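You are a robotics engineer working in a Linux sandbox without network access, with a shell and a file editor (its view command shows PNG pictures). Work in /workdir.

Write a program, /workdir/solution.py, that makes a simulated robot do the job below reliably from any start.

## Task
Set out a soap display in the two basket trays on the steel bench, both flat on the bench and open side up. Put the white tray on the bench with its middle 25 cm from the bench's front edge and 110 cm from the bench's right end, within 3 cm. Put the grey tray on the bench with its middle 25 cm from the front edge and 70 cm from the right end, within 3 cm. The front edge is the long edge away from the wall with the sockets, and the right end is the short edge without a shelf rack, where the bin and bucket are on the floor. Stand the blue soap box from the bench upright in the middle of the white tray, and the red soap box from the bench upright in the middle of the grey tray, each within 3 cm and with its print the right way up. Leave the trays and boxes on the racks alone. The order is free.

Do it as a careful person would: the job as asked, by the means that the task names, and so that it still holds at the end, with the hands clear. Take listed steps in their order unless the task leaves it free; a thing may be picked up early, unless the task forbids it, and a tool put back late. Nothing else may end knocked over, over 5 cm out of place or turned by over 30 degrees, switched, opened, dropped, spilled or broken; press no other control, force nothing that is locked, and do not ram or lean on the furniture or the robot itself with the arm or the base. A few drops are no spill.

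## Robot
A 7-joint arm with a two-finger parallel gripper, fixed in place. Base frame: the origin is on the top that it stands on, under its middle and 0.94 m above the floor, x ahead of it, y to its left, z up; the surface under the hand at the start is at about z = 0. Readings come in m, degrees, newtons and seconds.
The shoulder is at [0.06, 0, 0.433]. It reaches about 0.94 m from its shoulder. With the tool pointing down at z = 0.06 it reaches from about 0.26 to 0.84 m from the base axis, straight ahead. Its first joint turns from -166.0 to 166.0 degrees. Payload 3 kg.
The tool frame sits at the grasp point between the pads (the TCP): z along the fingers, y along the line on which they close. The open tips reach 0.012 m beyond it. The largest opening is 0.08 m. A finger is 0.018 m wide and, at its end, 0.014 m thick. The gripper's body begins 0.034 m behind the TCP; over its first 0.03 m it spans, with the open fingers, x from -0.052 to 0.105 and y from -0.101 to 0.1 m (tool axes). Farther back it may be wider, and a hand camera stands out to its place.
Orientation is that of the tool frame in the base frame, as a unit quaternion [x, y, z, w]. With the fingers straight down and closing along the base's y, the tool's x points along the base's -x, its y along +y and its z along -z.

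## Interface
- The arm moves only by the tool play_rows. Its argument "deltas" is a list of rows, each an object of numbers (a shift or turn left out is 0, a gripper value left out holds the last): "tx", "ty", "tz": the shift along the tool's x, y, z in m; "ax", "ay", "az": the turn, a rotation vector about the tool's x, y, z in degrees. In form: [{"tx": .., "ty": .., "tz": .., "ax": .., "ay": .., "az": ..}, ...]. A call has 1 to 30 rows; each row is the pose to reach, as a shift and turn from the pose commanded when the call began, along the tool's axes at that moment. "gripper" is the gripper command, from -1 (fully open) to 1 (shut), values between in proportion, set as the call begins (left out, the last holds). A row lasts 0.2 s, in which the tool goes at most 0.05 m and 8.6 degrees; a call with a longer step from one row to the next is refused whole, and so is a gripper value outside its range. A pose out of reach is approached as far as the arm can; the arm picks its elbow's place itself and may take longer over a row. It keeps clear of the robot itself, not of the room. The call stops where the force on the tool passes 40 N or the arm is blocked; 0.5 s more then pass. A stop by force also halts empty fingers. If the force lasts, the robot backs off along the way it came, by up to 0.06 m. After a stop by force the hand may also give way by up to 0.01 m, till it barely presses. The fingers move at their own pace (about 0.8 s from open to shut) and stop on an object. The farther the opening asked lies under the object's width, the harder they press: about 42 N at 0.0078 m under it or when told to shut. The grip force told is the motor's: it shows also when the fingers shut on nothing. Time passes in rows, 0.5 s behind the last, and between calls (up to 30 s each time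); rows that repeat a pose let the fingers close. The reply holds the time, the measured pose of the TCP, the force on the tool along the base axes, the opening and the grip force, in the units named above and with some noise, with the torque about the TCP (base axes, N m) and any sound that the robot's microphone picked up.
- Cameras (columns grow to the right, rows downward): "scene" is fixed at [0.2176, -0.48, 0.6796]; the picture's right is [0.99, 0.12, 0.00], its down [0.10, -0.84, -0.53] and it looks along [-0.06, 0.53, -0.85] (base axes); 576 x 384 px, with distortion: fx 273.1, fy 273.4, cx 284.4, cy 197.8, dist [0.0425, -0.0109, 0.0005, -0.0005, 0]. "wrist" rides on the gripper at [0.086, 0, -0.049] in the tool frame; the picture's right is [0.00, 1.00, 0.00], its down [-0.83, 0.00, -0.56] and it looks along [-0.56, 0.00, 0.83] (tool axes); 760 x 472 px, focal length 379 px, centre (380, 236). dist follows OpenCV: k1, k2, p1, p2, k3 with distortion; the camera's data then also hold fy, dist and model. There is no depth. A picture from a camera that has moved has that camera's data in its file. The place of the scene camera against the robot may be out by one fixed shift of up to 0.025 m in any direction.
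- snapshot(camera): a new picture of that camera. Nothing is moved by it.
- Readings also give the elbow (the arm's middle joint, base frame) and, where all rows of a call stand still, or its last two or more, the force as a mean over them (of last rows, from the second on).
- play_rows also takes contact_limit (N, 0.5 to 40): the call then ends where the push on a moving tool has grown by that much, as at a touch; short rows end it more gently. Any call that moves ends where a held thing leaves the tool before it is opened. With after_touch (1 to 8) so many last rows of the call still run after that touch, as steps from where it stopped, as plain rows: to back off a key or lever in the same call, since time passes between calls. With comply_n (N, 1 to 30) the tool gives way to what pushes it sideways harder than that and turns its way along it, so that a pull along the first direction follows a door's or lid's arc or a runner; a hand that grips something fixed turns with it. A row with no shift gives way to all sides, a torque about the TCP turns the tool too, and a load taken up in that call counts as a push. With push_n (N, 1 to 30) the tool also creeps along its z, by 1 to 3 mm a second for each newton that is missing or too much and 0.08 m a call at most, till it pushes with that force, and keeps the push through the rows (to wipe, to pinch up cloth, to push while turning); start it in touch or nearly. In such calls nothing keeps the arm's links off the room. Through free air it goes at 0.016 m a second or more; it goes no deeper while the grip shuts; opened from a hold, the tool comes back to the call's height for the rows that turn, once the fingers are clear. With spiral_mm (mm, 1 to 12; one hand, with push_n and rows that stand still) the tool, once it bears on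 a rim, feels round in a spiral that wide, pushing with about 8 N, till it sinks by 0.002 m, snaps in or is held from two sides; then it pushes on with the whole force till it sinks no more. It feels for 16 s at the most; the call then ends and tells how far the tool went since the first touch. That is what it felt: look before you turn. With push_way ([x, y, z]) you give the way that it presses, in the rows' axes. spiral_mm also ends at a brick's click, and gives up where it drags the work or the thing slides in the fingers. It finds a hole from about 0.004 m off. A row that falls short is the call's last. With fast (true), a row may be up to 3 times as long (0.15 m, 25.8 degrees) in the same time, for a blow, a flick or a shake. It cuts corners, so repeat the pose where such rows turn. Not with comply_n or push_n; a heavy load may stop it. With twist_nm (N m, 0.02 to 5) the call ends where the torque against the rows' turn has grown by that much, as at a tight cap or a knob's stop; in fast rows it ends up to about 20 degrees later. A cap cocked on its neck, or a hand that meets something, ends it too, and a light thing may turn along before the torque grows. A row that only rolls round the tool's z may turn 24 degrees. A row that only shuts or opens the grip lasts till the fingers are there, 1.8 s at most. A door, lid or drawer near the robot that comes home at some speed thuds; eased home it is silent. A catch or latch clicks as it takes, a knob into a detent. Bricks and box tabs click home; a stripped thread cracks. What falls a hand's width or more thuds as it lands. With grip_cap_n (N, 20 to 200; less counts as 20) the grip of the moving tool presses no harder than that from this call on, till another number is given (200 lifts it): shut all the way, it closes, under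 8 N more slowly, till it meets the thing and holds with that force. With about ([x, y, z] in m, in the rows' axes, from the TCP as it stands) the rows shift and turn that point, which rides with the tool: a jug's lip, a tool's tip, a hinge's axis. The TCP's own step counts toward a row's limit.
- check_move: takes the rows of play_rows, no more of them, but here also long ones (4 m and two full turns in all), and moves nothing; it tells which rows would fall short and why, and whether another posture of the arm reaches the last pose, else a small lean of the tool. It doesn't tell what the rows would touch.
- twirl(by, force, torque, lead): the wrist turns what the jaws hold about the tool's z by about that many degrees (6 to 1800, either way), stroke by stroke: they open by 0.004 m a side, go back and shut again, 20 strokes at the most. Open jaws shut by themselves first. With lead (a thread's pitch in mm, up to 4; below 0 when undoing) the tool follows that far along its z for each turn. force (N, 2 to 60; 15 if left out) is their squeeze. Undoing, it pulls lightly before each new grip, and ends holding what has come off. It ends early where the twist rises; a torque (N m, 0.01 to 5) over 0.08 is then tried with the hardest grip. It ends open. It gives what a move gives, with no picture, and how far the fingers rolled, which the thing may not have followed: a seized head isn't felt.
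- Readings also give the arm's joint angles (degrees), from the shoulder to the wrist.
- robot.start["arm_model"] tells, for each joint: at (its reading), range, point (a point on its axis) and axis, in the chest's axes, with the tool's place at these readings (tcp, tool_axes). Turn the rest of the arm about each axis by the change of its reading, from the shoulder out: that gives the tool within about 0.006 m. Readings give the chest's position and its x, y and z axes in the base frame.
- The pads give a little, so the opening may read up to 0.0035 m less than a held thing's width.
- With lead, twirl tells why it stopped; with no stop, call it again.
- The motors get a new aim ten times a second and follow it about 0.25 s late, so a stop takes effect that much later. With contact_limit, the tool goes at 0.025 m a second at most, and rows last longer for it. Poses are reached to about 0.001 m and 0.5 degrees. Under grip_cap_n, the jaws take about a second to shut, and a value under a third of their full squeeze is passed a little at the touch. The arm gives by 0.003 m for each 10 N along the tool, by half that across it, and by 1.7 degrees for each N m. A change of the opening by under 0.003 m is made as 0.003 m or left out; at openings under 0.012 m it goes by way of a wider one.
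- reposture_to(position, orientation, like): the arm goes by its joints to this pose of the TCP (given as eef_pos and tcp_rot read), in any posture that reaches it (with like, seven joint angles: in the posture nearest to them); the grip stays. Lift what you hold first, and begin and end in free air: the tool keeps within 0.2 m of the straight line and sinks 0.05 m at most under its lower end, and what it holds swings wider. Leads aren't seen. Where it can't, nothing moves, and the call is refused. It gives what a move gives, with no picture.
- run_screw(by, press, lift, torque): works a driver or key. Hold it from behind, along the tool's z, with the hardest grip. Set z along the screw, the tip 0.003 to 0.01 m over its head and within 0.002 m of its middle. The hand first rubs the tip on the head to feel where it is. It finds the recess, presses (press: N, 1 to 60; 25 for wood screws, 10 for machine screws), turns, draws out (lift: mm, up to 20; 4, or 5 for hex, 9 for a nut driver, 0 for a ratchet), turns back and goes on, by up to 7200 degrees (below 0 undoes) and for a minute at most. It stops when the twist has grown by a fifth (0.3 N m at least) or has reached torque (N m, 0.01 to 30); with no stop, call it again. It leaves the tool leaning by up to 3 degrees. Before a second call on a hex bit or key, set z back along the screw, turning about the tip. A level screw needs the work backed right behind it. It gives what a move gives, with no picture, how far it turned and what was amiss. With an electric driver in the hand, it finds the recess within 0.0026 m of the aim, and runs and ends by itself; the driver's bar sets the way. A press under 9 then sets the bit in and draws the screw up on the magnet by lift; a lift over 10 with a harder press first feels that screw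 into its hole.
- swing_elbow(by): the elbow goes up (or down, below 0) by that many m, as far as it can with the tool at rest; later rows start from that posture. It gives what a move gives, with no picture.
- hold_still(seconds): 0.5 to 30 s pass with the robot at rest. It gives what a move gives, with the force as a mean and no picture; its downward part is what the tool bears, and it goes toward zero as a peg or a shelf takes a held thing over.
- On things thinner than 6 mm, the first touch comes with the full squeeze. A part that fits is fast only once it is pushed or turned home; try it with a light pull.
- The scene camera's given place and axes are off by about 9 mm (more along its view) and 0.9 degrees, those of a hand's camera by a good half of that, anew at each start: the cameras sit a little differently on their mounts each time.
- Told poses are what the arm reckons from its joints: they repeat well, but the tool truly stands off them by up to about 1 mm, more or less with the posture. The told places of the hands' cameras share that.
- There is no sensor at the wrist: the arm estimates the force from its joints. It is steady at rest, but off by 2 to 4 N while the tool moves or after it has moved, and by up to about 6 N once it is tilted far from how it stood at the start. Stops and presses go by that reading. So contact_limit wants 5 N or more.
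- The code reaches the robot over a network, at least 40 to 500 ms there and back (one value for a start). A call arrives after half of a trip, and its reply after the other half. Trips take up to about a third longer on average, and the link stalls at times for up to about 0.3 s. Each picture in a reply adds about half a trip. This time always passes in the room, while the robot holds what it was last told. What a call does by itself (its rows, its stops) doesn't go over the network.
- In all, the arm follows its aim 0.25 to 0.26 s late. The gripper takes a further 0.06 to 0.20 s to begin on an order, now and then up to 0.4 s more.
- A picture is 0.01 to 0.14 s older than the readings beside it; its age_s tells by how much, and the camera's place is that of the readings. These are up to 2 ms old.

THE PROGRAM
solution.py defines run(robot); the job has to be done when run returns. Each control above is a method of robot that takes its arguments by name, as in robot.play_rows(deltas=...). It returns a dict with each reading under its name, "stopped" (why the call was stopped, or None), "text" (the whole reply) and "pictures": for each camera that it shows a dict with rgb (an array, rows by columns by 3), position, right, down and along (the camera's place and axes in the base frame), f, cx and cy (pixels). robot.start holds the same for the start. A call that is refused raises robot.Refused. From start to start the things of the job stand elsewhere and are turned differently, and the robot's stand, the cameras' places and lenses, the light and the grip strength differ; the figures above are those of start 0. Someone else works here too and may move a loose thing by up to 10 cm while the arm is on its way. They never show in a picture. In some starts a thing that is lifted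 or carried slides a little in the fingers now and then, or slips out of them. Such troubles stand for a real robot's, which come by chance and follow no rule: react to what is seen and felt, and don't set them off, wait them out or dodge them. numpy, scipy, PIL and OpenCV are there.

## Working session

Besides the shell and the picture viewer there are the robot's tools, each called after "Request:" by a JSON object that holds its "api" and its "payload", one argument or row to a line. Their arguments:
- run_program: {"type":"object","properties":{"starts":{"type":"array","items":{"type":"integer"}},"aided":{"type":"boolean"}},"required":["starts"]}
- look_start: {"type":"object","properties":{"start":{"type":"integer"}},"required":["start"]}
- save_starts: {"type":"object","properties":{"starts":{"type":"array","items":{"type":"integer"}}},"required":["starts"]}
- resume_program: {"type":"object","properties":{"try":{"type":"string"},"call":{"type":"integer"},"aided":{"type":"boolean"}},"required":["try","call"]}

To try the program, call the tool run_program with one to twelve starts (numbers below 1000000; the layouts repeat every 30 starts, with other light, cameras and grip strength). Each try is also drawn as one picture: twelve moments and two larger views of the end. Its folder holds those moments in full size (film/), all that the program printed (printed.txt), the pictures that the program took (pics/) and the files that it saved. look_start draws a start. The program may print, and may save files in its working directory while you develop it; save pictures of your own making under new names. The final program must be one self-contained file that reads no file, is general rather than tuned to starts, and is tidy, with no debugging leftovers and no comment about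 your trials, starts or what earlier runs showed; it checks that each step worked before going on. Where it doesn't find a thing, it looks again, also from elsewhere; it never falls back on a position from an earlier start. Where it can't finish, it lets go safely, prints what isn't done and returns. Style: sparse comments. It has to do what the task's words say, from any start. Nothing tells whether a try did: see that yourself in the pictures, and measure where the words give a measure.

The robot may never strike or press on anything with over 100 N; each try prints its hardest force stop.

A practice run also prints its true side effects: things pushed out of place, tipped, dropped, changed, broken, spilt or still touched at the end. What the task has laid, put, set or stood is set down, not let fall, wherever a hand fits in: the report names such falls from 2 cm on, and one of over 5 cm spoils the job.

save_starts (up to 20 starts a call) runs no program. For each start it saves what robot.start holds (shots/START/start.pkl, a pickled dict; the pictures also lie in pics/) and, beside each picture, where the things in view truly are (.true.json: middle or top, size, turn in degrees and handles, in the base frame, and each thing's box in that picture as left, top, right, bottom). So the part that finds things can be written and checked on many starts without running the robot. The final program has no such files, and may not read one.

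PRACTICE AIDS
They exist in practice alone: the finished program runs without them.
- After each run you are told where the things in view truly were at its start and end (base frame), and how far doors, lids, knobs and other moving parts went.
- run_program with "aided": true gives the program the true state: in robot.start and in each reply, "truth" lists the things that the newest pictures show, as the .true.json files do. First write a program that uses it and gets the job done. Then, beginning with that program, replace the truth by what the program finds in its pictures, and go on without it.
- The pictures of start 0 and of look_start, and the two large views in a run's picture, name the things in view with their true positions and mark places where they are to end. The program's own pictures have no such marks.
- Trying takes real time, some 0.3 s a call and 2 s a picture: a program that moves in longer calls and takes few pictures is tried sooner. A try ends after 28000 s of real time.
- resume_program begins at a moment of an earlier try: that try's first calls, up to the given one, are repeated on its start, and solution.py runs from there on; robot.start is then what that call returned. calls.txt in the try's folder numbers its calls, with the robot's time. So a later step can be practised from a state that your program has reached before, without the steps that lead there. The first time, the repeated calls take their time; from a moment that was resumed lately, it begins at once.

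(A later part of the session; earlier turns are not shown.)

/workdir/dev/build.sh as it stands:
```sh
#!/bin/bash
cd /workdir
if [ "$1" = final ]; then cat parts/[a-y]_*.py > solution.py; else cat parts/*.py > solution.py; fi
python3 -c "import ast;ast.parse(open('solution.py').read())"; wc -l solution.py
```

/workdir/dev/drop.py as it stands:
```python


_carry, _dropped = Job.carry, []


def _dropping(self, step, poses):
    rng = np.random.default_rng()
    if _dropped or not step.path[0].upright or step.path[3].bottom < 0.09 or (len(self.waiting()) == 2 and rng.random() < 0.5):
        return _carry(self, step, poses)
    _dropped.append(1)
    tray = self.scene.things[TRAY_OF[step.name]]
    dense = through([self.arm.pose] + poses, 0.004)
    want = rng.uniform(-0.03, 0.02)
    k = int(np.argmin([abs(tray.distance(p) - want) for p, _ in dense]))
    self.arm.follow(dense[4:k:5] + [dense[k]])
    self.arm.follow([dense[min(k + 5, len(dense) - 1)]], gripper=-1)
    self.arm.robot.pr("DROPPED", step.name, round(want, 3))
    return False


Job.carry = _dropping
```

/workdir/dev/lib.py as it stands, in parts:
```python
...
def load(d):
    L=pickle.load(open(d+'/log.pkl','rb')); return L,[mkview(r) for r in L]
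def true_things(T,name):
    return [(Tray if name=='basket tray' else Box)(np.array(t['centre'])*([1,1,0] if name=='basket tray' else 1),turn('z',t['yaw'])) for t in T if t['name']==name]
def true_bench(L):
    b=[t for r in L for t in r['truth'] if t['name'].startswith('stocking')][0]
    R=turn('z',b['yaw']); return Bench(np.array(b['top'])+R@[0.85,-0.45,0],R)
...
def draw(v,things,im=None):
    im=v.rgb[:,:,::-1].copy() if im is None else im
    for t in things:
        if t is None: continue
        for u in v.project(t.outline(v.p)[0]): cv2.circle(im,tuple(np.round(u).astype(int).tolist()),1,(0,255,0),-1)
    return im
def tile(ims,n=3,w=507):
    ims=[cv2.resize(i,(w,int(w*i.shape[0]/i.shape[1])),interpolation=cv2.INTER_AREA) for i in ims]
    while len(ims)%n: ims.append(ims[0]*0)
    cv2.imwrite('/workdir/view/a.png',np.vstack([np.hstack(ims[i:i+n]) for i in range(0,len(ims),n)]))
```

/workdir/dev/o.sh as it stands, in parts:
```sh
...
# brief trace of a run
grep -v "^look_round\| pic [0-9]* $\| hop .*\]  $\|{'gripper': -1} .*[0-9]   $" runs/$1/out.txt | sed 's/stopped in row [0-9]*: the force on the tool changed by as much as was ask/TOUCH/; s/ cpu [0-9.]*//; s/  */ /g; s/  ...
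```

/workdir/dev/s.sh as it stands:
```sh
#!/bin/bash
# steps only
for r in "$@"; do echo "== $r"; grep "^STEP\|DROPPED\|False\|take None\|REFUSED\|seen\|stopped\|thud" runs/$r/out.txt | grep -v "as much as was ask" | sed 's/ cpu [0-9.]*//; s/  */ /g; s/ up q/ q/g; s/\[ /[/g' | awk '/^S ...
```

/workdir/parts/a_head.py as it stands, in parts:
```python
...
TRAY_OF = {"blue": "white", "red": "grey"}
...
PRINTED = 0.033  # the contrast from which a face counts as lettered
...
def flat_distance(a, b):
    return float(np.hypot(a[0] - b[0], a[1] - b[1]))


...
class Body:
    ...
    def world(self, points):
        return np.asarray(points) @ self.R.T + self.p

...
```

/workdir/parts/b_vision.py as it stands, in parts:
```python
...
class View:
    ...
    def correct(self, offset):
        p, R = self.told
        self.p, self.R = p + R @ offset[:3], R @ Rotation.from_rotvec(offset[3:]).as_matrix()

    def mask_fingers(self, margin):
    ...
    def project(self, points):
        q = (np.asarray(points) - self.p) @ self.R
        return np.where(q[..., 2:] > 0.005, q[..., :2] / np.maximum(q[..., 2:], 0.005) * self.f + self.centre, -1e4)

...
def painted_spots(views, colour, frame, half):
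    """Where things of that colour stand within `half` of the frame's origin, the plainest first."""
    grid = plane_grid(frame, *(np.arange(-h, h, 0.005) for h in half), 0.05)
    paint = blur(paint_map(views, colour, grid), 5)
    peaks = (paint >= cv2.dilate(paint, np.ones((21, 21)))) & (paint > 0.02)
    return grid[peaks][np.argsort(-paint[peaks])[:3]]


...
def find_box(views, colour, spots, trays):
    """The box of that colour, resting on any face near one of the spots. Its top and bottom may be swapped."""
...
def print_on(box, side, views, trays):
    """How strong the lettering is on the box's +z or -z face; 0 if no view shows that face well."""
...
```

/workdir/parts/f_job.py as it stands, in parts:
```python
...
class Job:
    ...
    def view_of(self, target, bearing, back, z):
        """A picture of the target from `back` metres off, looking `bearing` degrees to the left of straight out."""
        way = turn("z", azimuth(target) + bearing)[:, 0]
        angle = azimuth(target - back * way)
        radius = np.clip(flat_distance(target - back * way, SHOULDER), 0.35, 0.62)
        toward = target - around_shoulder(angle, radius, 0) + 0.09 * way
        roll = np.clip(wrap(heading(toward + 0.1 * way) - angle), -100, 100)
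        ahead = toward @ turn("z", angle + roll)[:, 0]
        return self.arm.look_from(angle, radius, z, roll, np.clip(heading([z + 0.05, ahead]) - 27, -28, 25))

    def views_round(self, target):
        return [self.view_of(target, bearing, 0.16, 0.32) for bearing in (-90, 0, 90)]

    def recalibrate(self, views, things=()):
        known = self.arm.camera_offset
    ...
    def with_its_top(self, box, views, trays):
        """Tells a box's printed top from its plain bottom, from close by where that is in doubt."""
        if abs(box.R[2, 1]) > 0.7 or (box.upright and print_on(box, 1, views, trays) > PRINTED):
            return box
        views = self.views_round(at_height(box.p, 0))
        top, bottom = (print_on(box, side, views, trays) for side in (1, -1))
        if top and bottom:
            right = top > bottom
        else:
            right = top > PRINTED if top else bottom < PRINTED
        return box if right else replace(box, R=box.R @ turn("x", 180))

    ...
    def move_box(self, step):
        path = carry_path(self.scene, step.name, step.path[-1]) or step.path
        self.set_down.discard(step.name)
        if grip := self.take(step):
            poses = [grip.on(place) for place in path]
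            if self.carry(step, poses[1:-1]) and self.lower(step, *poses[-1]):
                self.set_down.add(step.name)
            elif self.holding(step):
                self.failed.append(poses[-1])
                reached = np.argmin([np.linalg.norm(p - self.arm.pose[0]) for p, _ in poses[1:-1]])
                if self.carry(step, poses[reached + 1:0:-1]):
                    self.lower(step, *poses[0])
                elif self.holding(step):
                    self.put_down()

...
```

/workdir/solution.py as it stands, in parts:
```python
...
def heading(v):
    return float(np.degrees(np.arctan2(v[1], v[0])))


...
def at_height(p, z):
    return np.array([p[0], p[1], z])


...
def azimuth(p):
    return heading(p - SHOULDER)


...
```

View /workdir/runs/014_start19/film.png

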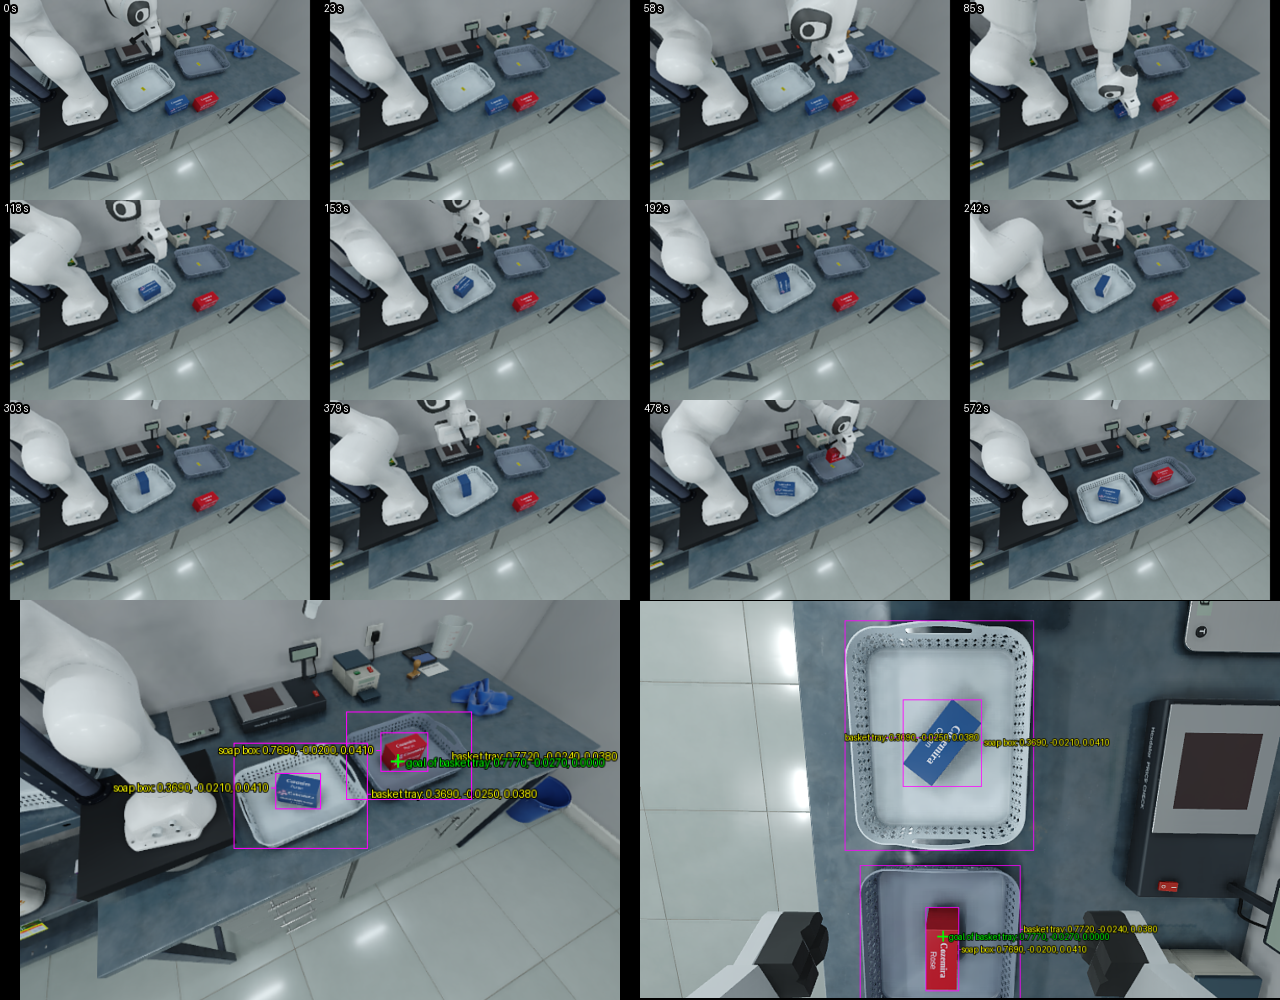

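```bash
cd /workdir && cat > dev/t12.py <<'E'
exec(open('dev/lib.py').read())
ims=[]
for d in sys.argv[1:]:
    L,V=load(d); B=true_bench(L); area=Body(B.world([-0.9,0.3,0]),B.R); i=0
    while i<len(L):
        if 'views_round' in L[i]['tag']:
            vs=V[i:i+3]; ov=V[i-2:i]
            for v in vs+ov: v.correct(L[-1]['offset']); v.mask_fingers(8)
            T=[t for k in range(i-2,i+3) for t in L[k]['truth']]
            trays=list({tuple(t.p):t for t in true_things(T,'basket tray')}.values())
            for c in TRAY_OF:
                b=find_box(ov,c,painted_spots(ov,c,area,(0.6,0.32)),trays)
                if b is None or flat_distance(b.p,np.mean([v.hand[0] for v in vs],axis=0))>0.3 or (b.upright and print_on(b,1,ov,trays)>PRINTED) or abs(b.R[2,1])>0.7: continue
                print(d[5:],i,c,b.p,b.R[:,2],[[round(print_on(b,s,[v],trays)*100,1) for v in vs+ov] for s in (1,-1)])
                if 'start19' in d and not ims:
                    for v in vs:
                        u=v.project(b.p).astype(int); ims.append(draw(v,[b])[max(0,u[1]-110):u[1]+110,max(0,u[0]-140):u[0]+140])
            i+=3
        else: i+=1
if ims: tile([cv2.resize(i,(280,220)) for i in ims],3,400)
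E
python3 dev/t12.py runs/014_start{15,18,19,7}
```

```text
014_start15 26 red [ 0.79  -0.067  0.067] [ 1.    -0.005  0.   ] [[0.0, 0.0, 0.0, 0.0, 0.0], [0.0, 1.2, 0.0, 0.0, 1.0]]
014_start15 32 red [ 0.672 -0.036  0.067] [0.489 0.873 0.   ] [[12.8, 0.0, 0.0, 0.0, 0.0], [0.0, 0.0, 1.2, 0.0, 0.0]]
014_start18 20 blue [ 0.319 -0.343  0.067] [-0.254  0.967  0.   ] [[0.0, 0.0, 0.0, 0.0, 0.0], [0.0, 0.0, 0.0, 0.0, 0.0]]
014_start18 26 blue [ 0.318 -0.346  0.067] [0.712 0.702 0.   ] [[15.5, 0.0, 0.0, 0.0, 0.0], [0.0, 0.0, 0.7, 0.0, 0.0]]
014_start19 23 blue [0.36  0.067 0.067] [1.    0.009 0.   ] [[0.0, 0.0, 0.0, 0.0, 0.0], [0.0, 0.0, 0.0, 0.0, 0.0]]
014_start19 29 blue [0.36  0.068 0.039] [0. 0. 1.] [[0.7, 0.9, 0.9, 0.9, 0.0], [0.0, 0.0, 0.0, 0.0, 0.0]]
014_start19 35 blue [0.36  0.069 0.067] [-0.009  1.     0.   ] [[9.5, 0.0, 0.0, 0.0, 0.0], [0.0, 0.0, 0.9, 0.0, 0.0]]
014_start19 41 blue [0.362 0.042 0.067] [-0.012  1.     0.   ] [[9.6, 0.0, 0.0, 0.0, 0.0], [0.0, 0.0, 1.0, 0.0, 0.0]]
014_start7 20 red [ 0.406 -0.216  0.067] [-0.713  0.701  0.   ] [[0.0, 0.0, 0.0, 0.0, 0.0], [0.0, 0.0, 0.0, 0.0, 0.0]]
014_start7 26 red [ 0.433 -0.189  0.067] [-0.81   0.586  0.   ] [[0.0, 0.0, 0.0, 0.0, 0.0], [0.0, 0.0, 0.0, 0.0, 0.0]]
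014_start7 32 red [ 0.426 -0.164  0.067] [0.503 0.864 0.   ] [[1.4, 0.0, 0.0, 0.0, 0.0], [0.0, 0.0, 13.0, 0.0, 0.0]]
```

View /workdir/view/a.png

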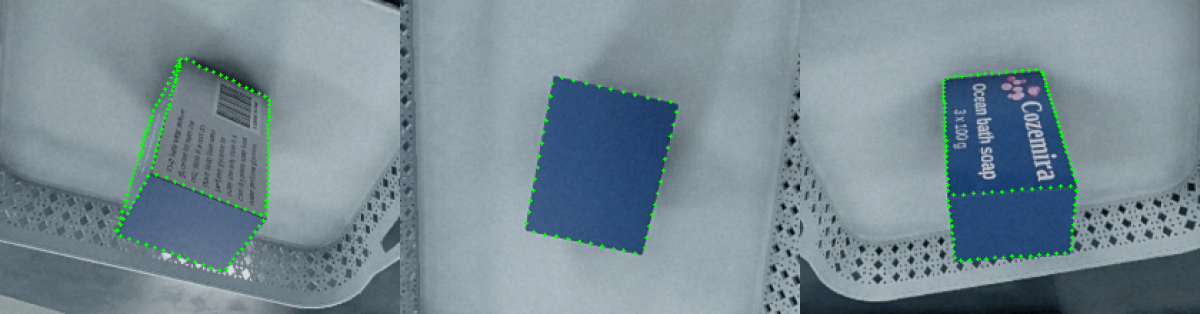

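```bash
cd /workdir && python3 - <<'E'
s=open('parts/f_job.py').read()
s=s.replace('''    def views_round(self, target):
        return [self.view_of(target, bearing, 0.16, 0.32) for bearing in (-90, 0, 90)]

''','')
s=s.replace("SHOULDER), 0.35, 0.62)","SHOULDER), 0.35, 0.62 if z > 0.4 else 0.68)")
s=s.replace('''        views = self.views_round(at_height(box.p, 0))
''','''        across = heading(box.R[:, 2]) - azimuth(box.p)
        bearings = (-90, 0, 90) if box.upright else (across, across + 180)
        views = [self.view_of(at_height(box.p, 0), bearing, 0.16 if box.upright else 0.21, 0.32) for bearing in bearings]
''')
s=s.replace('''                self.set_down.add(step.name)
            elif''','''                if path[0].upright:
                    self.set_down.add(step.name)
            elif''')
open('parts/f_job.py','w').write(s)
E
sed -i "s/if 'views_round' in L\[i\]\['tag'\]/if 'with_its_top' in L[i]['tag']/; s/vs=V\[i:i+3\]/n=3 if i+2<len(L) and 'with_its_top' in L[i+2]['tag'] else 2; vs=V[i:i+n]/; s/range(i-2,i+3)/range(i-2,i+n)/; s/i+=3/i+=n/" dev/t12.py
dev/build.sh && cat dev/drop.py >> solution.py
```

```text
1396 solution.py
```

Request:
{"api": "run_program", "payload": {
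  "starts": [21,22,23,25,26,36],
  "aided": true
}}

```text
start 21: the program ran to its end; ended at 395 s after 196 calls; force stops 0; side effects: none; picture: runs/015_start21/film.png
truly, at the start (base frame, m): basket tray middle [0.353, 0.223, 0.038], turned 10.0 degrees; stocking bench top top [0.627, 0.273, 0.0], turned 0.0 degrees; basket tray middle [0.861, 0.113, 0.038], turned -10.0 degrees; soap box middle [0.496, -0.115, 0.038], turned 0.0 degrees; tray top [0.353, 0.223, 0.003], turned 10.0 degrees; soap box middle [0.707, -0.116, 0.038], turned 0.0 degrees; grey tray top [0.861, 0.113, 0.003], turned -10.0 degrees; price checker middle [0.485, 0.545, 0.095], turned 0.0 degrees; price checker switch middle [0.622, 0.495, 0.06], turned to 8.0 degrees (shut 8.0, open -8.0); kitchen scale middle [0.125, 0.595, 0.009], turned 0.0 degrees
truly, at the end (base frame, m): basket tray middle [0.375, 0.072, 0.038], turned 1.0 degrees; stocking bench top top [0.627, 0.273, 0.0], turned 0.0 degrees; basket tray middle [0.78, 0.072, 0.038], turned -1.0 degrees; soap box middle [0.377, 0.073, 0.041], turned 1.0 degrees; tray top [0.375, 0.072, 0.003], turned 1.0 degrees; soap box middle [0.782, 0.074, 0.041], turned -2.0 degrees; grey tray top [0.78, 0.072, 0.003], turned -1.0 degrees
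truly, parts that move: price checker switch turns from 8 (shut) to -8 (open) degrees: 8 at the start, 8 to 8 on the way, 8 at the end; top drawer unit drawer slides from 0 (shut) to 465 (open) mm: 0 at the start, 0 to 0 on the way, 0 at the end; print key slides from 0 (shut) to 3 (open) mm: -0 at the start, -0 to -0 on the way, -0 at the end; second drawer unit drawer slides from 0 (shut) to 465 (open) mm: 0 at the start, 0 to 0 on the way, 0 at the end; printer switch turns from 8 (shut) to -8 (open) degrees: 8 at the start, 8 to 8 on the way, 8 at the end; kitchen scale tare button slides from 0 (shut) to 2 (open) mm: -0 at the start, -0 to -0 on the way, -0 at the end
Done: both trays are in place, each with its box upright in the middle.

start 22: the program ran to its end; ended at 176 s after 86 calls; force stops 0; side effects: soap tipped; soap was dropped, not set down; soap box was let fall 10 cm into its place; picture: runs/015_start22/film.png
truly, at the start (base frame, m): basket tray middle [0.367, 0.231, 0.038], turned 10.0 degrees; stocking bench top top [0.677, 0.323, 0.0], turned 0.0 degrees; basket tray middle [0.848, 0.247, 0.038], turned -10.0 degrees; soap box middle [0.41, -0.012, 0.038], turned 0.0 degrees; tray top [0.367, 0.231, 0.003], turned 10.0 degrees; soap box middle [0.731, -0.098, 0.038], turned 0.0 degrees; grey tray top [0.848, 0.247, 0.003], turned -10.0 degrees
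truly, at the end (base frame, m): basket tray middle [0.367, 0.231, 0.038], turned 10.0 degrees; stocking bench top top [0.677, 0.323, 0.0], turned 0.0 degrees; basket tray middle [0.791, 0.247, 0.038], turned -1.0 degrees; soap box middle [0.385, 0.147, 0.033], turned 9.0 degrees; tray top [0.367, 0.231, 0.003], turned 10.0 degrees; soap box middle [0.79, 0.247, 0.041], turned -1.0 degrees; grey tray top [0.791, 0.247, 0.003], turned -1.0 degrees
truly, parts that move: top drawer unit drawer slides from 0 (shut) to 465 (open) mm: 0 at the start, 0 to 0 on the way, 0 at the end; second drawer unit drawer slides from 0 (shut) to 465 (open) mm: 0 at the start, 0 to 0 on the way, 0 at the end; printer lid turns from 0 (shut) to 100 (open) degrees: -0 at the start, -0 to -0 on the way, -0 at the end
Stopped: no safe move is left
Not done: the white tray is not in its place; the grey tray is not in its place; the blue box has not been stood in the middle of the white tray

start 23: the program ran to its end; ended at 449 s after 211 calls; force stops 0; side effects: soap was dropped, not set down; soap box was let fall 7 cm into its place; picture: runs/015_start23/film.png
truly, at the start (base frame, m): basket tray middle [0.379, 0.261, 0.038], turned 10.0 degrees; stocking bench top top [0.677, 0.323, 0.0], turned 0.0 degrees; basket tray middle [0.855, 0.272, 0.038], turned -10.0 degrees; soap box middle [0.456, -0.032, 0.038], turned 0.0 degrees; tray top [0.379, 0.261, 0.003], turned 10.0 degrees; soap box middle [0.726, -0.065, 0.038], turned 0.0 degrees; grey tray top [0.855, 0.272, 0.003], turned -10.0 degrees
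truly, at the end (base frame, m): basket tray middle [0.417, 0.123, 0.038], turned 1.0 degrees; stocking bench top top [0.677, 0.323, 0.0], turned 0.0 degrees; basket tray middle [0.815, 0.124, 0.038], turned 1.0 degrees; soap box middle [0.416, 0.124, 0.041], turned 1.0 degrees; soap box middle [0.813, 0.126, 0.041], turned 1.0 degrees
truly, parts that move: price checker switch turns from 8 (shut) to -8 (open) degrees: 8 at the start, 8 to 8 on the way, 8 at the end; kitchen scale tare button slides from 0 (shut) to 2 (open) mm: -0 at the start, -0 to -0 on the way, -0 at the end; print key slides from 0 (shut) to 3 (open) mm: -0 at the start, -0 to -0 on the way, -0 at the end; printer switch turns from 8 (shut) to -8 (open) degrees: 8 at the start, 8 to 8 on the way, 8 at the end
Done: both trays are in place, each with its box upright in the middle.

start 25: the program ran to its end; ended at 527 s after 217 calls; force stops 0; side effects: none; picture: runs/015_start25/film.png
truly, at the start (base frame, m): basket tray middle [0.338, 0.159, 0.038], turned 10.0 degrees; stocking bench top top [0.677, 0.323, 0.0], turned 0.0 degrees; basket tray middle [0.858, 0.265, 0.038], turned -10.0 degrees; soap box middle [0.444, -0.062, 0.038], turned 0.0 degrees; tray top [0.338, 0.159, 0.003], turned 10.0 degrees; soap box middle [0.776, -0.101, 0.038], turned 0.0 degrees; grey tray top [0.858, 0.265, 0.003], turned -10.0 degrees
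truly, at the end (base frame, m): basket tray middle [0.421, 0.122, 0.038], turned 1.0 degrees; stocking bench top top [0.677, 0.323, 0.0], turned 0.0 degrees; basket tray middle [0.825, 0.122, 0.038], turned 1.0 degrees; soap box middle [0.421, 0.124, 0.041], turned 2.0 degrees; tray top [0.421, 0.122, 0.003], turned 1.0 degrees; soap box middle [0.823, 0.124, 0.041], turned 0.0 degrees; grey tray top [0.825, 0.122, 0.003], turned 1.0 degrees
truly, parts that move: top drawer unit drawer slides from 0 (shut) to 465 (open) mm: 0 at the start, 0 to 0 on the way, 0 at the end; second drawer unit drawer slides from 0 (shut) to 465 (open) mm: 0 at the start, 0 to 0 on the way, 0 at the end; price checker switch turns from 8 (shut) to -8 (open) degrees: 8 at the start, 8 to 8 on the way, 8 at the end; kitchen scale tare button slides from 0 (shut) to 2 (open) mm: -0 at the start, -0 to -0 on the way, -0 at the end; print key slides from 0 (shut) to 3 (open) mm: -0 at the start, -0 to -0 on the way, -0 at the end
Done: both trays are in place, each with its box upright in the middle.

start 26: the program ran to its end; ended at 325 s after 152 calls; force stops 0; side effects: none; picture: runs/015_start26/film.png
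truly, at the start (base frame, m): basket tray middle [0.353, 0.161, 0.038], turned 10.0 degrees; stocking bench top top [0.677, 0.223, 0.0], turned 0.0 degrees; basket tray middle [0.892, 0.134, 0.038], turned -10.0 degrees; soap box middle [0.476, -0.072, 0.038], turned 0.0 degrees; tray top [0.353, 0.161, 0.003], turned 10.0 degrees; soap box middle [0.769, -0.161, 0.038], turned 0.0 degrees; grey tray top [0.892, 0.134, 0.003], turned -10.0 degrees
truly, at the end (base frame, m): basket tray middle [0.418, 0.024, 0.038], turned 1.0 degrees; stocking bench top top [0.677, 0.223, 0.0], turned 0.0 degrees; basket tray middle [0.816, 0.025, 0.038], turned 1.0 degrees; soap box middle [0.419, 0.025, 0.041], turned 2.0 degrees; soap box middle [0.816, 0.025, 0.041], turned 1.0 degrees
truly, parts that move: top drawer unit drawer slides from 0 (shut) to 465 (open) mm: 0 at the start, 0 to 0 on the way, 0 at the end; price checker switch turns from 8 (shut) to -8 (open) degrees: 8 at the start, 8 to 8 on the way, 8 at the end; second drawer unit drawer slides from 0 (shut) to 465 (open) mm: 0 at the start, 0 to 0 on the way, 0 at the end
Done: both trays are in place, each with its box upright in the middle.

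start 36: the program ran to its end; ended at 445 s after 218 calls; force stops 0; side effects: none; picture: runs/015_start36/film.png
truly, at the start (base frame, m): basket tray middle [0.725, 0.491, 0.038], turned -125.0 degrees; stocking bench top top [0.634, 0.248, 0.0], turned -135.0 degrees; basket tray middle [0.386, 0.212, 0.038], turned -145.0 degrees; soap box middle [0.457, 0.61, 0.038], turned -135.0 degrees; tray top [0.725, 0.491, 0.003], turned -125.0 degrees; soap box middle [0.257, 0.469, 0.038], turned -135.0 degrees; grey tray top [0.386, 0.212, 0.003], turned -145.0 degrees; print key middle [0.667, -0.073, 0.081], slid to -0.0 (shut 0.0, open 0.003); printer switch middle [0.621, -0.119, 0.08], turned to 8.0 degrees (shut 8.0, open -8.0); label printer middle [0.666, -0.115, 0.038], turned -135.0 degrees; price checker switch middle [0.794, 0.094, 0.06], turned to 8.0 degrees (shut 8.0, open -8.0); printer lid middle [0.716, -0.165, 0.082], turned to -0.0 degrees (shut 0.0, open 100.0); price checker plug middle [0.888, -0.124, 0.11], turned -135.0 degrees; rubber stamp middle [0.435, -0.272, 0.039], turned -125.0 degrees; price checker cord middle [0.903, -0.064, 0.017]; label printer cord middle [0.679, -0.308, 0.019]
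truly, at the end (base frame, m): basket tray middle [0.667, 0.566, 0.038], turned -136.0 degrees; stocking bench top top [0.634, 0.248, 0.0], turned -135.0 degrees; basket tray middle [0.382, 0.281, 0.038], turned -136.0 degrees; soap box middle [0.667, 0.567, 0.041], turned -135.0 degrees; soap box middle [0.383, 0.281, 0.041], turned -136.0 degrees
truly, parts that move: print key slides from 0 (shut) to 3 (open) mm: -0 at the start, -0 to -0 on the way, -0 at the end; printer switch turns from 8 (shut) to -8 (open) degrees: 8 at the start, 8 to 8 on the way, 8 at the end; price checker switch turns from 8 (shut) to -8 (open) degrees: 8 at the start, 8 to 8 on the way, 8 at the end; printer lid turns from 0 (shut) to 100 (open) degrees: -0 at the start, -0 to -0 on the way, -0 at the end; top drawer unit drawer slides from 0 (shut) to 465 (open) mm: 0 at the start, 0 to 0 on the way, 0 at the end
Done: both trays are in place, each with its box upright in the middle.
```

```bash
cd /workdir && dev/s.sh 015_start{22,23,26} | grep -v "^white\|^grey" | cut -c1-220; grep scene runs/015_start22/out.txt | tail -1;  python3 dev/t12.py runs/015_start{21,23,25,26,36}
```

```text
== 015_start22
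blue cost 0.0 grip [0.409 -0.011 0.05 ] tilt 0 d0.026 o0.08 to [0.366 0.23 0.04 ] 10.0 h0.10 | q0.88 | DROPPED blue -0.007 | carry False
red cost 0.0 grip [0.729 -0.097 0.05 ] tilt 0 d0.026 o0.08 to [0.789 0.247 0.04 ] -0.9 h0.10 | q0.73
== 015_start23
blue cost 0.0 grip [0.456 -0.031 0.05 ] tilt 0 d0.026 o0.08 to [0.379 0.261 0.04 ] 10.0 h0.10 | q0.94 | DROPPED blue -0.02 | carry False
blue cost 7.8 grip [0.446 0.238 0.049] tilt 45 d0.018 o0.08 to [0.396 0.224 0.068] -75.0 up[1. 0.3 0. ] h0.02 | q0.99
blue cost 2.8 grip [0.397 0.223 0.106] tilt 0 d0.026 o0.08 to [0.342 0.245 0.068] -119.9 up[-0.9 0.5 -0. ] h0.02 | q0.80
blue cost 5.3 grip [0.326 0.255 0.113] tilt 45 d0.026 o0.08 to [0.343 0.246 0.04 ] -179.0 h0.02 | q1.00
blue cost 0.0 grip [0.342 0.246 0.05 ] tilt 0 d0.026 o0.08 to [0.381 0.251 0.04 ] 9.2 h0.02 | q0.97
red cost 0.0 grip [0.725 -0.063 0.05 ] tilt 0 d0.026 o0.08 to [0.79 0.213 0.04 ] -0.9 h0.10 | close_in False | q0.92
red cost 0.0 grip [0.806 -0.024 0.05 ] tilt 0 d0.026 o0.08 to [0.79 0.213 0.04 ] -0.9 h0.10 | q0.93
== 015_start26
blue cost 0.0 grip [0.476 -0.071 0.05 ] tilt 0 d0.026 o0.08 to [0.354 0.16 0.04 ] 10.0 h0.10 | q0.72
red cost 0.0 grip [0.768 -0.159 0.05 ] tilt 0 d0.026 o0.08 to [0.795 0.134 0.04 ] -1.1 h0.10 | q0.65 |  #75 154.2 15 [0.7691, -0.1206, 0.1409] [1.6, 0.5, 0.5] 0.0 j3 0 stopped in row 7: the held thing left the too | DROP
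red cost 0.0 grip [0.769 -0.125 0.05 ] tilt 0 d0.026 o0.08 to [0.795 0.135 0.04 ] -1.2 h0.10 | q0.65 |  #92 185.9 26 [0.7709, -0.112, 0.1453] [1.6, 0.2, -0.3] 0.0 j3 0 stopped in row 9: the held thing left the too | carr
red cost 0.0 grip [0.771 -0.12 0.05 ] tilt 0 d0.026 o0.08 to [0.795 0.135 0.041] -1.1 h0.10 | q0.64
   scene white [0.366 0.23  0.   ] 10.0 up q0.99; grey [0.789 0.247 0.   ] -0.9 up q0.98; blue [0.384 0.147 0.032] 9.3 up[ 0.2 -1.   0. ] q0.95; red [0.789 0.248 0.039] -0.6 up q0.89
015_start21 26 blue [0.424 0.037 0.067] [-0.987  0.16   0.   ] [[0.0, 0.0, 0.0, 0.0], [16.1, 0.0, 0.0, 0.0]]
015_start23 17 blue [0.397 0.223 0.067] [0.962 0.274 0.   ] [[0.0, 0.7, 0.0, 0.0], [8.3, 0.0, 0.0, 0.0]]
015_start23 22 blue [0.343 0.246 0.067] [-0.874  0.486  0.   ] [[0.0, 12.1, 0.0, 0.0], [0.8, 0.0, 0.0, 0.0]]
015_start25 20 blue [0.375 0.159 0.067] [0.512 0.859 0.   ] [[0.0, 10.4, 0.0, 0.0], [0.9, 0.0, 0.0, 0.0]]
015_start25 25 blue [0.401 0.18  0.067] [0.667 0.745 0.   ] [[0.0, 10.7, 0.0, 0.0], [0.0, 0.0, 0.0, 0.0]]
015_start36 23 blue [0.537 0.584 0.067] [0.817 0.576 0.   ] [[0.0, 0.0, 0.0, 0.0], [1.9, 0.0, 0.0, 1.4]]
015_start36 28 blue [0.391 0.494 0.067] [-0.967  0.254  0.   ] [[0.0, 1.6, 0.0, 0.0], [15.9, 0.0, 0.0, 0.0]]
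```

```bash
cd /workdir && grep -n "soap\|DROPPED\|^STEP" runs/015_start23/out.txt | sed 's/stopped in row [0-9]*: the force on the tool changed by as much as was ask/TOUCH/; s/  */ /g; s/\[[-0-9., ]*\] \[[-0-9., ]*\] //' | cut -c1-200 | head -50; grep -i -o "thud[^.]*" runs/015_start23/calls.txt | head; head -c 600 runs/015_start23/calls.txt
```

```text
1: #1 1.7 5 0.0799 j3 -2 [('bask', (0.379, 0.261, 0.038), 10.0, 0), ('bask', (0.855, 0.272, 0.038), -10.0, 0), ('soap', (0.456, -0.032, 0.038), 0.0, 0), ('soap', (0.726, -0.065, 0.038), 0.0, 0)]
30:STEP blue cost 0.0 grip [ 0.456 -0.031 0.05 ] tilt 0 d0.026 o0.08 to [0.379 0.261 0.04 ] 10.0 up q0.87 h0.10
37: #40 67.3 5 {'gripper': 1.0} 0.0588 j3 -1 [('soap', (0.456, -0.031, 0.038), 0.0, 0)]
39: #41 71.2 16 0.0588 j3 5 [('soap', (0.411, 0.139, 0.133), 6.0, 1)]
40: #42 72.5 2 {'gripper': -1} 0.0798 j3 4 [('bask', (0.381, 0.251, 0.038), 9.0, 0), ('soap', (0.396, 0.223, 0.033), 15.0, 90)]
41:DROPPED blue -0.02
52:STEP blue cost 7.8 grip [0.446 0.238 0.049] tilt 45 d0.018 o0.08 to [0.396 0.224 0.068] -75.0 up[1. 0.3 0. ] q0.62 h0.02
59: #57 101.2 5 {'gripper': 1.0} 0.0735 j3 2 [('soap', (0.396, 0.224, 0.033), 16.0, 90)]
61: #58 107.9 30 0.0735 j3 53 [('soap', (0.396, 0.223, 0.091), 60.0, 84)]
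62: #59 109.5 4 0.0735 j3 55 [('soap', (0.398, 0.222, 0.084), -172.0, 91)]
64: #60 111.8 12 {'contact_limit': 6} 0.0735 j3 53 TOUCHe [('soap', (0.396, 0.222, 0.068), 171.0, 90)]
66: #61 113.6 5 {'gripper': -1.0} 0.0799 j3 53 [('soap', (0.397, 0.222, 0.068), 116.0, 90)]
79:STEP blue cost 2.8 grip [0.397 0.223 0.106] tilt 0 d0.026 o0.08 to [0.342 0.245 0.068] -119.9 up[-0.9 0.5 -0. ] q0.79 h0.02
86: #81 153.4 5 {'gripper': 1.0} 0.0588 j3 -3 [('soap', (0.397, 0.223, 0.068), 30.0, 90)]
88: #82 157.4 16 0.0588 j3 -10 [('soap', (0.342, 0.244, 0.085), 41.0, 90)]
90: #83 160.0 12 {'contact_limit': 6} 0.0588 j3 -5 TOUCHe [('bask', (0.382, 0.251, 0.038), 9.0, 0), ('soap', (0.343, 0.245, 0.068), 43.0, 90)]
92: #84 162.2 5 {'gripper': -1.0} 0.0798 j3 -4 [('soap', (0.343, 0.245, 0.068), 132.0, 90)]
105:STEP blue cost 5.3 grip [0.326 0.255 0.113] tilt 45 d0.026 o0.08 to [0.343 0.246 0.04 ] -179.0 up q0.88 h0.02
112: #104 206.4 5 {'gripper': 1.0} 0.0587 j3 33 [('soap', (0.343, 0.245, 0.068), 62.0, 90)]
114: #105 213.0 28 0.0587 j3 47 [('soap', (0.345, 0.246, 0.056), 1.0, 1)]
116: #106 215.5 12 {'contact_limit': 6} 0.0587 j3 46 TOUCHe [('soap', (0.343, 0.245, 0.041), 2.0, 0)]
118: #107 217.4 5 {'gripper': -1.0} 0.0797 j3 46 [('soap', (0.343, 0.246, 0.041), 2.0, 0)]
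127:STEP blue cost 0.0 grip [0.342 0.246 0.05 ] tilt 0 d0.026 o0.08 to [0.381 0.251 0.04 ] 9.2 up q0.87 h0.02
136: #122 248.8 6 0.0588 j3 14 [('soap', (0.381, 0.252, 0.059), 9.0, 0)]
138: #123 251.6 12 {'contact_limit': 6} 0.0588 j3 10 TOUCH [('soap', (0.381, 0.252, 0.041), 9.0, 0)]
140: #124 253.8 5 {'gripper': -1.0} 0.0798 j3 10 [('soap', (0.381, 0.252, 0.041), 10.0, 0)]
149:STEP grey cost 1.4 grip [0.779 0.141 0.054] tilt 0 d0.009 o0.04 to [0.793 0.211 0. ] -179.9 up q0.99
169:STEP red cost 0.0 grip [ 0.725 -0.063 0.05 ] tilt 0 d0.026 o0.08 to [0.79 0.213 0.04 ] -0.9 up q0.92 h0.10
171: #151 313.7 8 {'gripper': -1.0} 0.0799 j3 0 [('soap', (0.808, -0.025, 0.038), 0.0, 0)]
182:STEP red cost 0.0 grip [ 0.806 -0.024 0.05 ] tilt 0 d0.026 o0.08 to [0.79 0.213 0.04 ] -0.9 up q0.90 h0.10
189: #166 339.0 5 {'gripper': 1.0} 0.0587 j3 0 [('soap', (0.808, -0.024, 0.038), 0.0, 0)]
191: #167 344.6 24 0.0587 j3 1 [('soap', (0.788, 0.213, 0.132), -1.0, 1)]
193: #168 350.2 28 {'contact_limit': 6} 0.0587 j3 1 TOUCH [('soap', (0.789, 0.213, 0.041), -1.0, 0)]
195: #169 352.2 5 {'gripper': -1.0} 0.0797 j3 1 [('soap', (0.79, 0.213, 0.041), -1.0, 0)]
204:STEP grey cost 2.7 grip [0.788 0.072 0.054] tilt 0 d0.009 o0.04 to [0.819 0.123 0. ] 0.1 up q0.86
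211: #183 381.1 5 {'gripper': 1.0} 0.0067 j3 6 [('bask', (0.791, 0.215, 0.038), -1.0, 0), ('soap', (0.789, 0.216, 0.041), -1.0, 0)]
213: #184 386.0 14 {'contact_limit': 20} 0.0069 j3 6 [('bask', (0.815, 0.124, 0.039), 1.0, 0), ('soap', (0.813, 0.126, 0.041), 1.0, 0)]
224:STEP white cost 1.4 grip [0.404 0.112 0.054] tilt 0 d0.009 o0.04 to [0.419 0.122 0. ] 0.1 up q0.93
233: #201 429.3 19 {'contact_limit': 20} 0.0069 j3 4 [('bask', (0.416, 0.124, 0.039), 1.0, 1), ('soap', (0.415, 0.124, 0.042), 1.0, 1)]
234: #202 432.2 5 {'gripper': 0.0} 0.0399 j3 2 [('bask', (0.417, 0.123, 0.038), 1.0, 0), ('soap', (0.416, 0.124, 0.041), 1.0, 0)]
1 1.7 s play_rows
2 4.1 s reposture_to
3 5.1 s play_rows
4 5.3 s snapshot
5 7.5 s reposture_to
6 8.4 s play_rows
7 8.7 s snapshot
8 10.9 s reposture_to
9 11.9 s play_rows
10 12.1 s snapshot
11 14.3 s reposture_to
12 15.3 s play_rows
13 15.5 s snapshot
14 17.7 s reposture_to
15 18.6 s play_rows
16 18.9 s snapshot
17 21.9 s reposture_to
18 22.9 s play_rows
19 23.2 s snapshot
20 25.0 s reposture_to
21 26.0 s play_rows
22 26.2 s snapshot
23 28.8 s reposture_to
24 29.8 s play_rows
25 30.0 s snapshot
26 34.8 s reposture_to
27 35.7 s play_rows
28 36.0 s snapshot
29 39.0 s reposture_to
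30 39.9 s play_
```

```bash
cd /workdir && grep -H "left the too" runs/*/out.txt | sed 's/runs.//; s/.out.txt//; s/  */ /g; s/: the held thing left[a-z ]*//' | cut -c1-210; grep -B1 "DROPPED" runs/015_start{21,25,36}/out.txt | grep -o "start[0-9]*\|('soap.*\|('bask[^)]*)" | tr '\n' ' '; dev/s.sh 015_start{21,25} | grep -v "^white\|^grey" | cut -c1-140
```

```text
007_start4:lift 54.3 stopped in row 5; the commanded pose is now the measured one [0.7642, -0.1236, 0.1376] [0.1, -0.6, 0.5] [-0.04, -0.4, 0.03] 0.0 0.0 [('soap', (0.763, -0.126, 0.038), 1.0, 0)]
007_start4:stopped in row 5; the commanded pose is now the measured one
007_start6:lift 72.3 stopped in row 7; the commanded pose is now the measured one [0.4564, 0.6102, 0.1603] [-0.8, 0.2, -3.2] [0.14, -0.39, -0.02] 0.0 0.1 [('soap', (0.458, 0.604, 0.038), -132.0, 0)]
007_start6:stopped in row 7; the commanded pose is now the measured one
010_start2: #49 91.1 26 [0.5285, -0.0489, 0.1178] [1.2, -0.5, -2.7] 0.0 stopped in row 6; the commanded pose is [('soap', (0.529, -0.048, 0.038), 0.0, 0)]
010_start2: #63 118.3 26 [0.5271, -0.0445, 0.1438] [1.8, 0.4, -2.0] 0.0 stopped in row 8; the commanded pose is [('soap', (0.531, -0.047, 0.038), -1.0, 0)]
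010_start2: #77 146.5 26 [0.4909, 0.0282, 0.1438] [0.9, -0.4, 0.8] 0.0 thud stopped in row 12; the commanded pose is [('soap', (0.508, 0.004, 0.038), -1.0, 0)]
011_start6: #69 103.3 20 [0.3722, 0.2515, 0.1442] [-0.3, -0.5, -2.8] 0.0 j3 1 stopped in row 16; the commanded pose is [('bask', (0.409, 0.188, 0.038), -135.0, 0), ('soap', (0.358, 0.274, 0.041), -136.0, 0)]
011_start6: #108 165.8 22 [0.486, 0.5834, 0.1435] [-0.3, 0.8, -2.3] 0.0 j3 1 stopped in row 9; the commanded pose is [('soap', (0.478, 0.59, 0.038), -135.0, 0)]
012_start2: #76 118.0 13 [0.7272, 0.0017, 0.1484] [-0.9, 2.1, 0.8] 0.0 j3 -19 thud stopped in row 10; the commanded pose is [('soap', (0.705, -0.049, 0.038), -3.0, 0)]
015_start26: #75 154.2 15 [0.7691, -0.1206, 0.1409] [1.6, 0.5, 0.5] 0.0 j3 0 stopped in row 7; the commanded pose is [('soap', (0.769, -0.127, 0.038), 1.0, 0)]
015_start26: #92 185.9 26 [0.7709, -0.112, 0.1453] [1.6, 0.2, -0.3] 0.0 j3 0 stopped in row 9; the commanded pose is [('soap', (0.772, -0.122, 0.038), 3.0, 0)]
start21 ('soap', (0.419, 0.083, 0.099), 5.0, 3)] start21 start25 ('bask', (0.338, 0.158, 0.038) ('soap', (0.41, 0.093, 0.033), 5.0, 90)] start25 start36 ('soap', (0.582, 0.548, 0.1), -129.0, 2)] start36 == 015_start21
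blue cost 0.0 grip [0.496 -0.113 0.05 ] tilt 0 d0.026 o0.08 to [0.354 0.223 0.04 ] 10.1 h0.10 | q0.99 | DROPPED blue 0.012 | carry False
blue cost 7.3 grip [0.471 0.037 0.043] tilt 45 d0.026 o0.08 to [0.424 0.034 0.068] -100.6 up[1. -0.2 0. ] h0.02 | q0.98
blue cost 6.7 grip [0.443 0.033 0.113] tilt 45 d0.026 o0.08 to [0.424 0.037 0.041] 140.8 h0.10 | q1.00
blue cost 0.0 grip [0.423 0.038 0.05 ] tilt 0 d0.026 o0.08 to [0.324 0.255 0.04 ] -179.3 h0.10 | q0.99
red cost 1.6 grip [0.667 -0.114 0.05 ] tilt 0 d0.026 o0.08 to [0.86 0.117 0.04 ] -10.0 h0.10 | q1.00
== 015_start25
blue cost 1.0 grip [0.444 -0.062 0.066] tilt 0 d0.01 o0.08 to [0.339 0.158 0.04 ] 10.0 h0.10 | q1.00 | DROPPED blue -0.003 | carry False
blue cost 6.3 grip [0.37 0.089 0.044] tilt 0 d0.018 o0.08 to [0.375 0.161 0.033] -60.0 up[-0.9 -0.5 0. ] h0.02 | q0.67
blue cost 6.8 grip [0.352 0.199 0.043] tilt 45 d0.026 o0.08 to [0.375 0.158 0.068] -30.7 up[0.5 0.9 0. ] h0.02 | q0.89
blue cost 6.0 grip [0.414 0.194 0.113] tilt 45 d0.026 o0.08 to [0.401 0.18 0.04 ] -41.9 h0.02 | q0.76
blue cost 0.0 grip [0.401 0.18 0.05 ] tilt 0 d0.026 o0.08 to [0.366 0.187 0.04 ] 179.4 h0.02 | q0.67
red cost 0.0 grip [0.775 -0.101 0.05 ] tilt 0 d0.026 o0.08 to [0.793 0.209 0.04 ] -0.6 h0.10 | q1.00
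```

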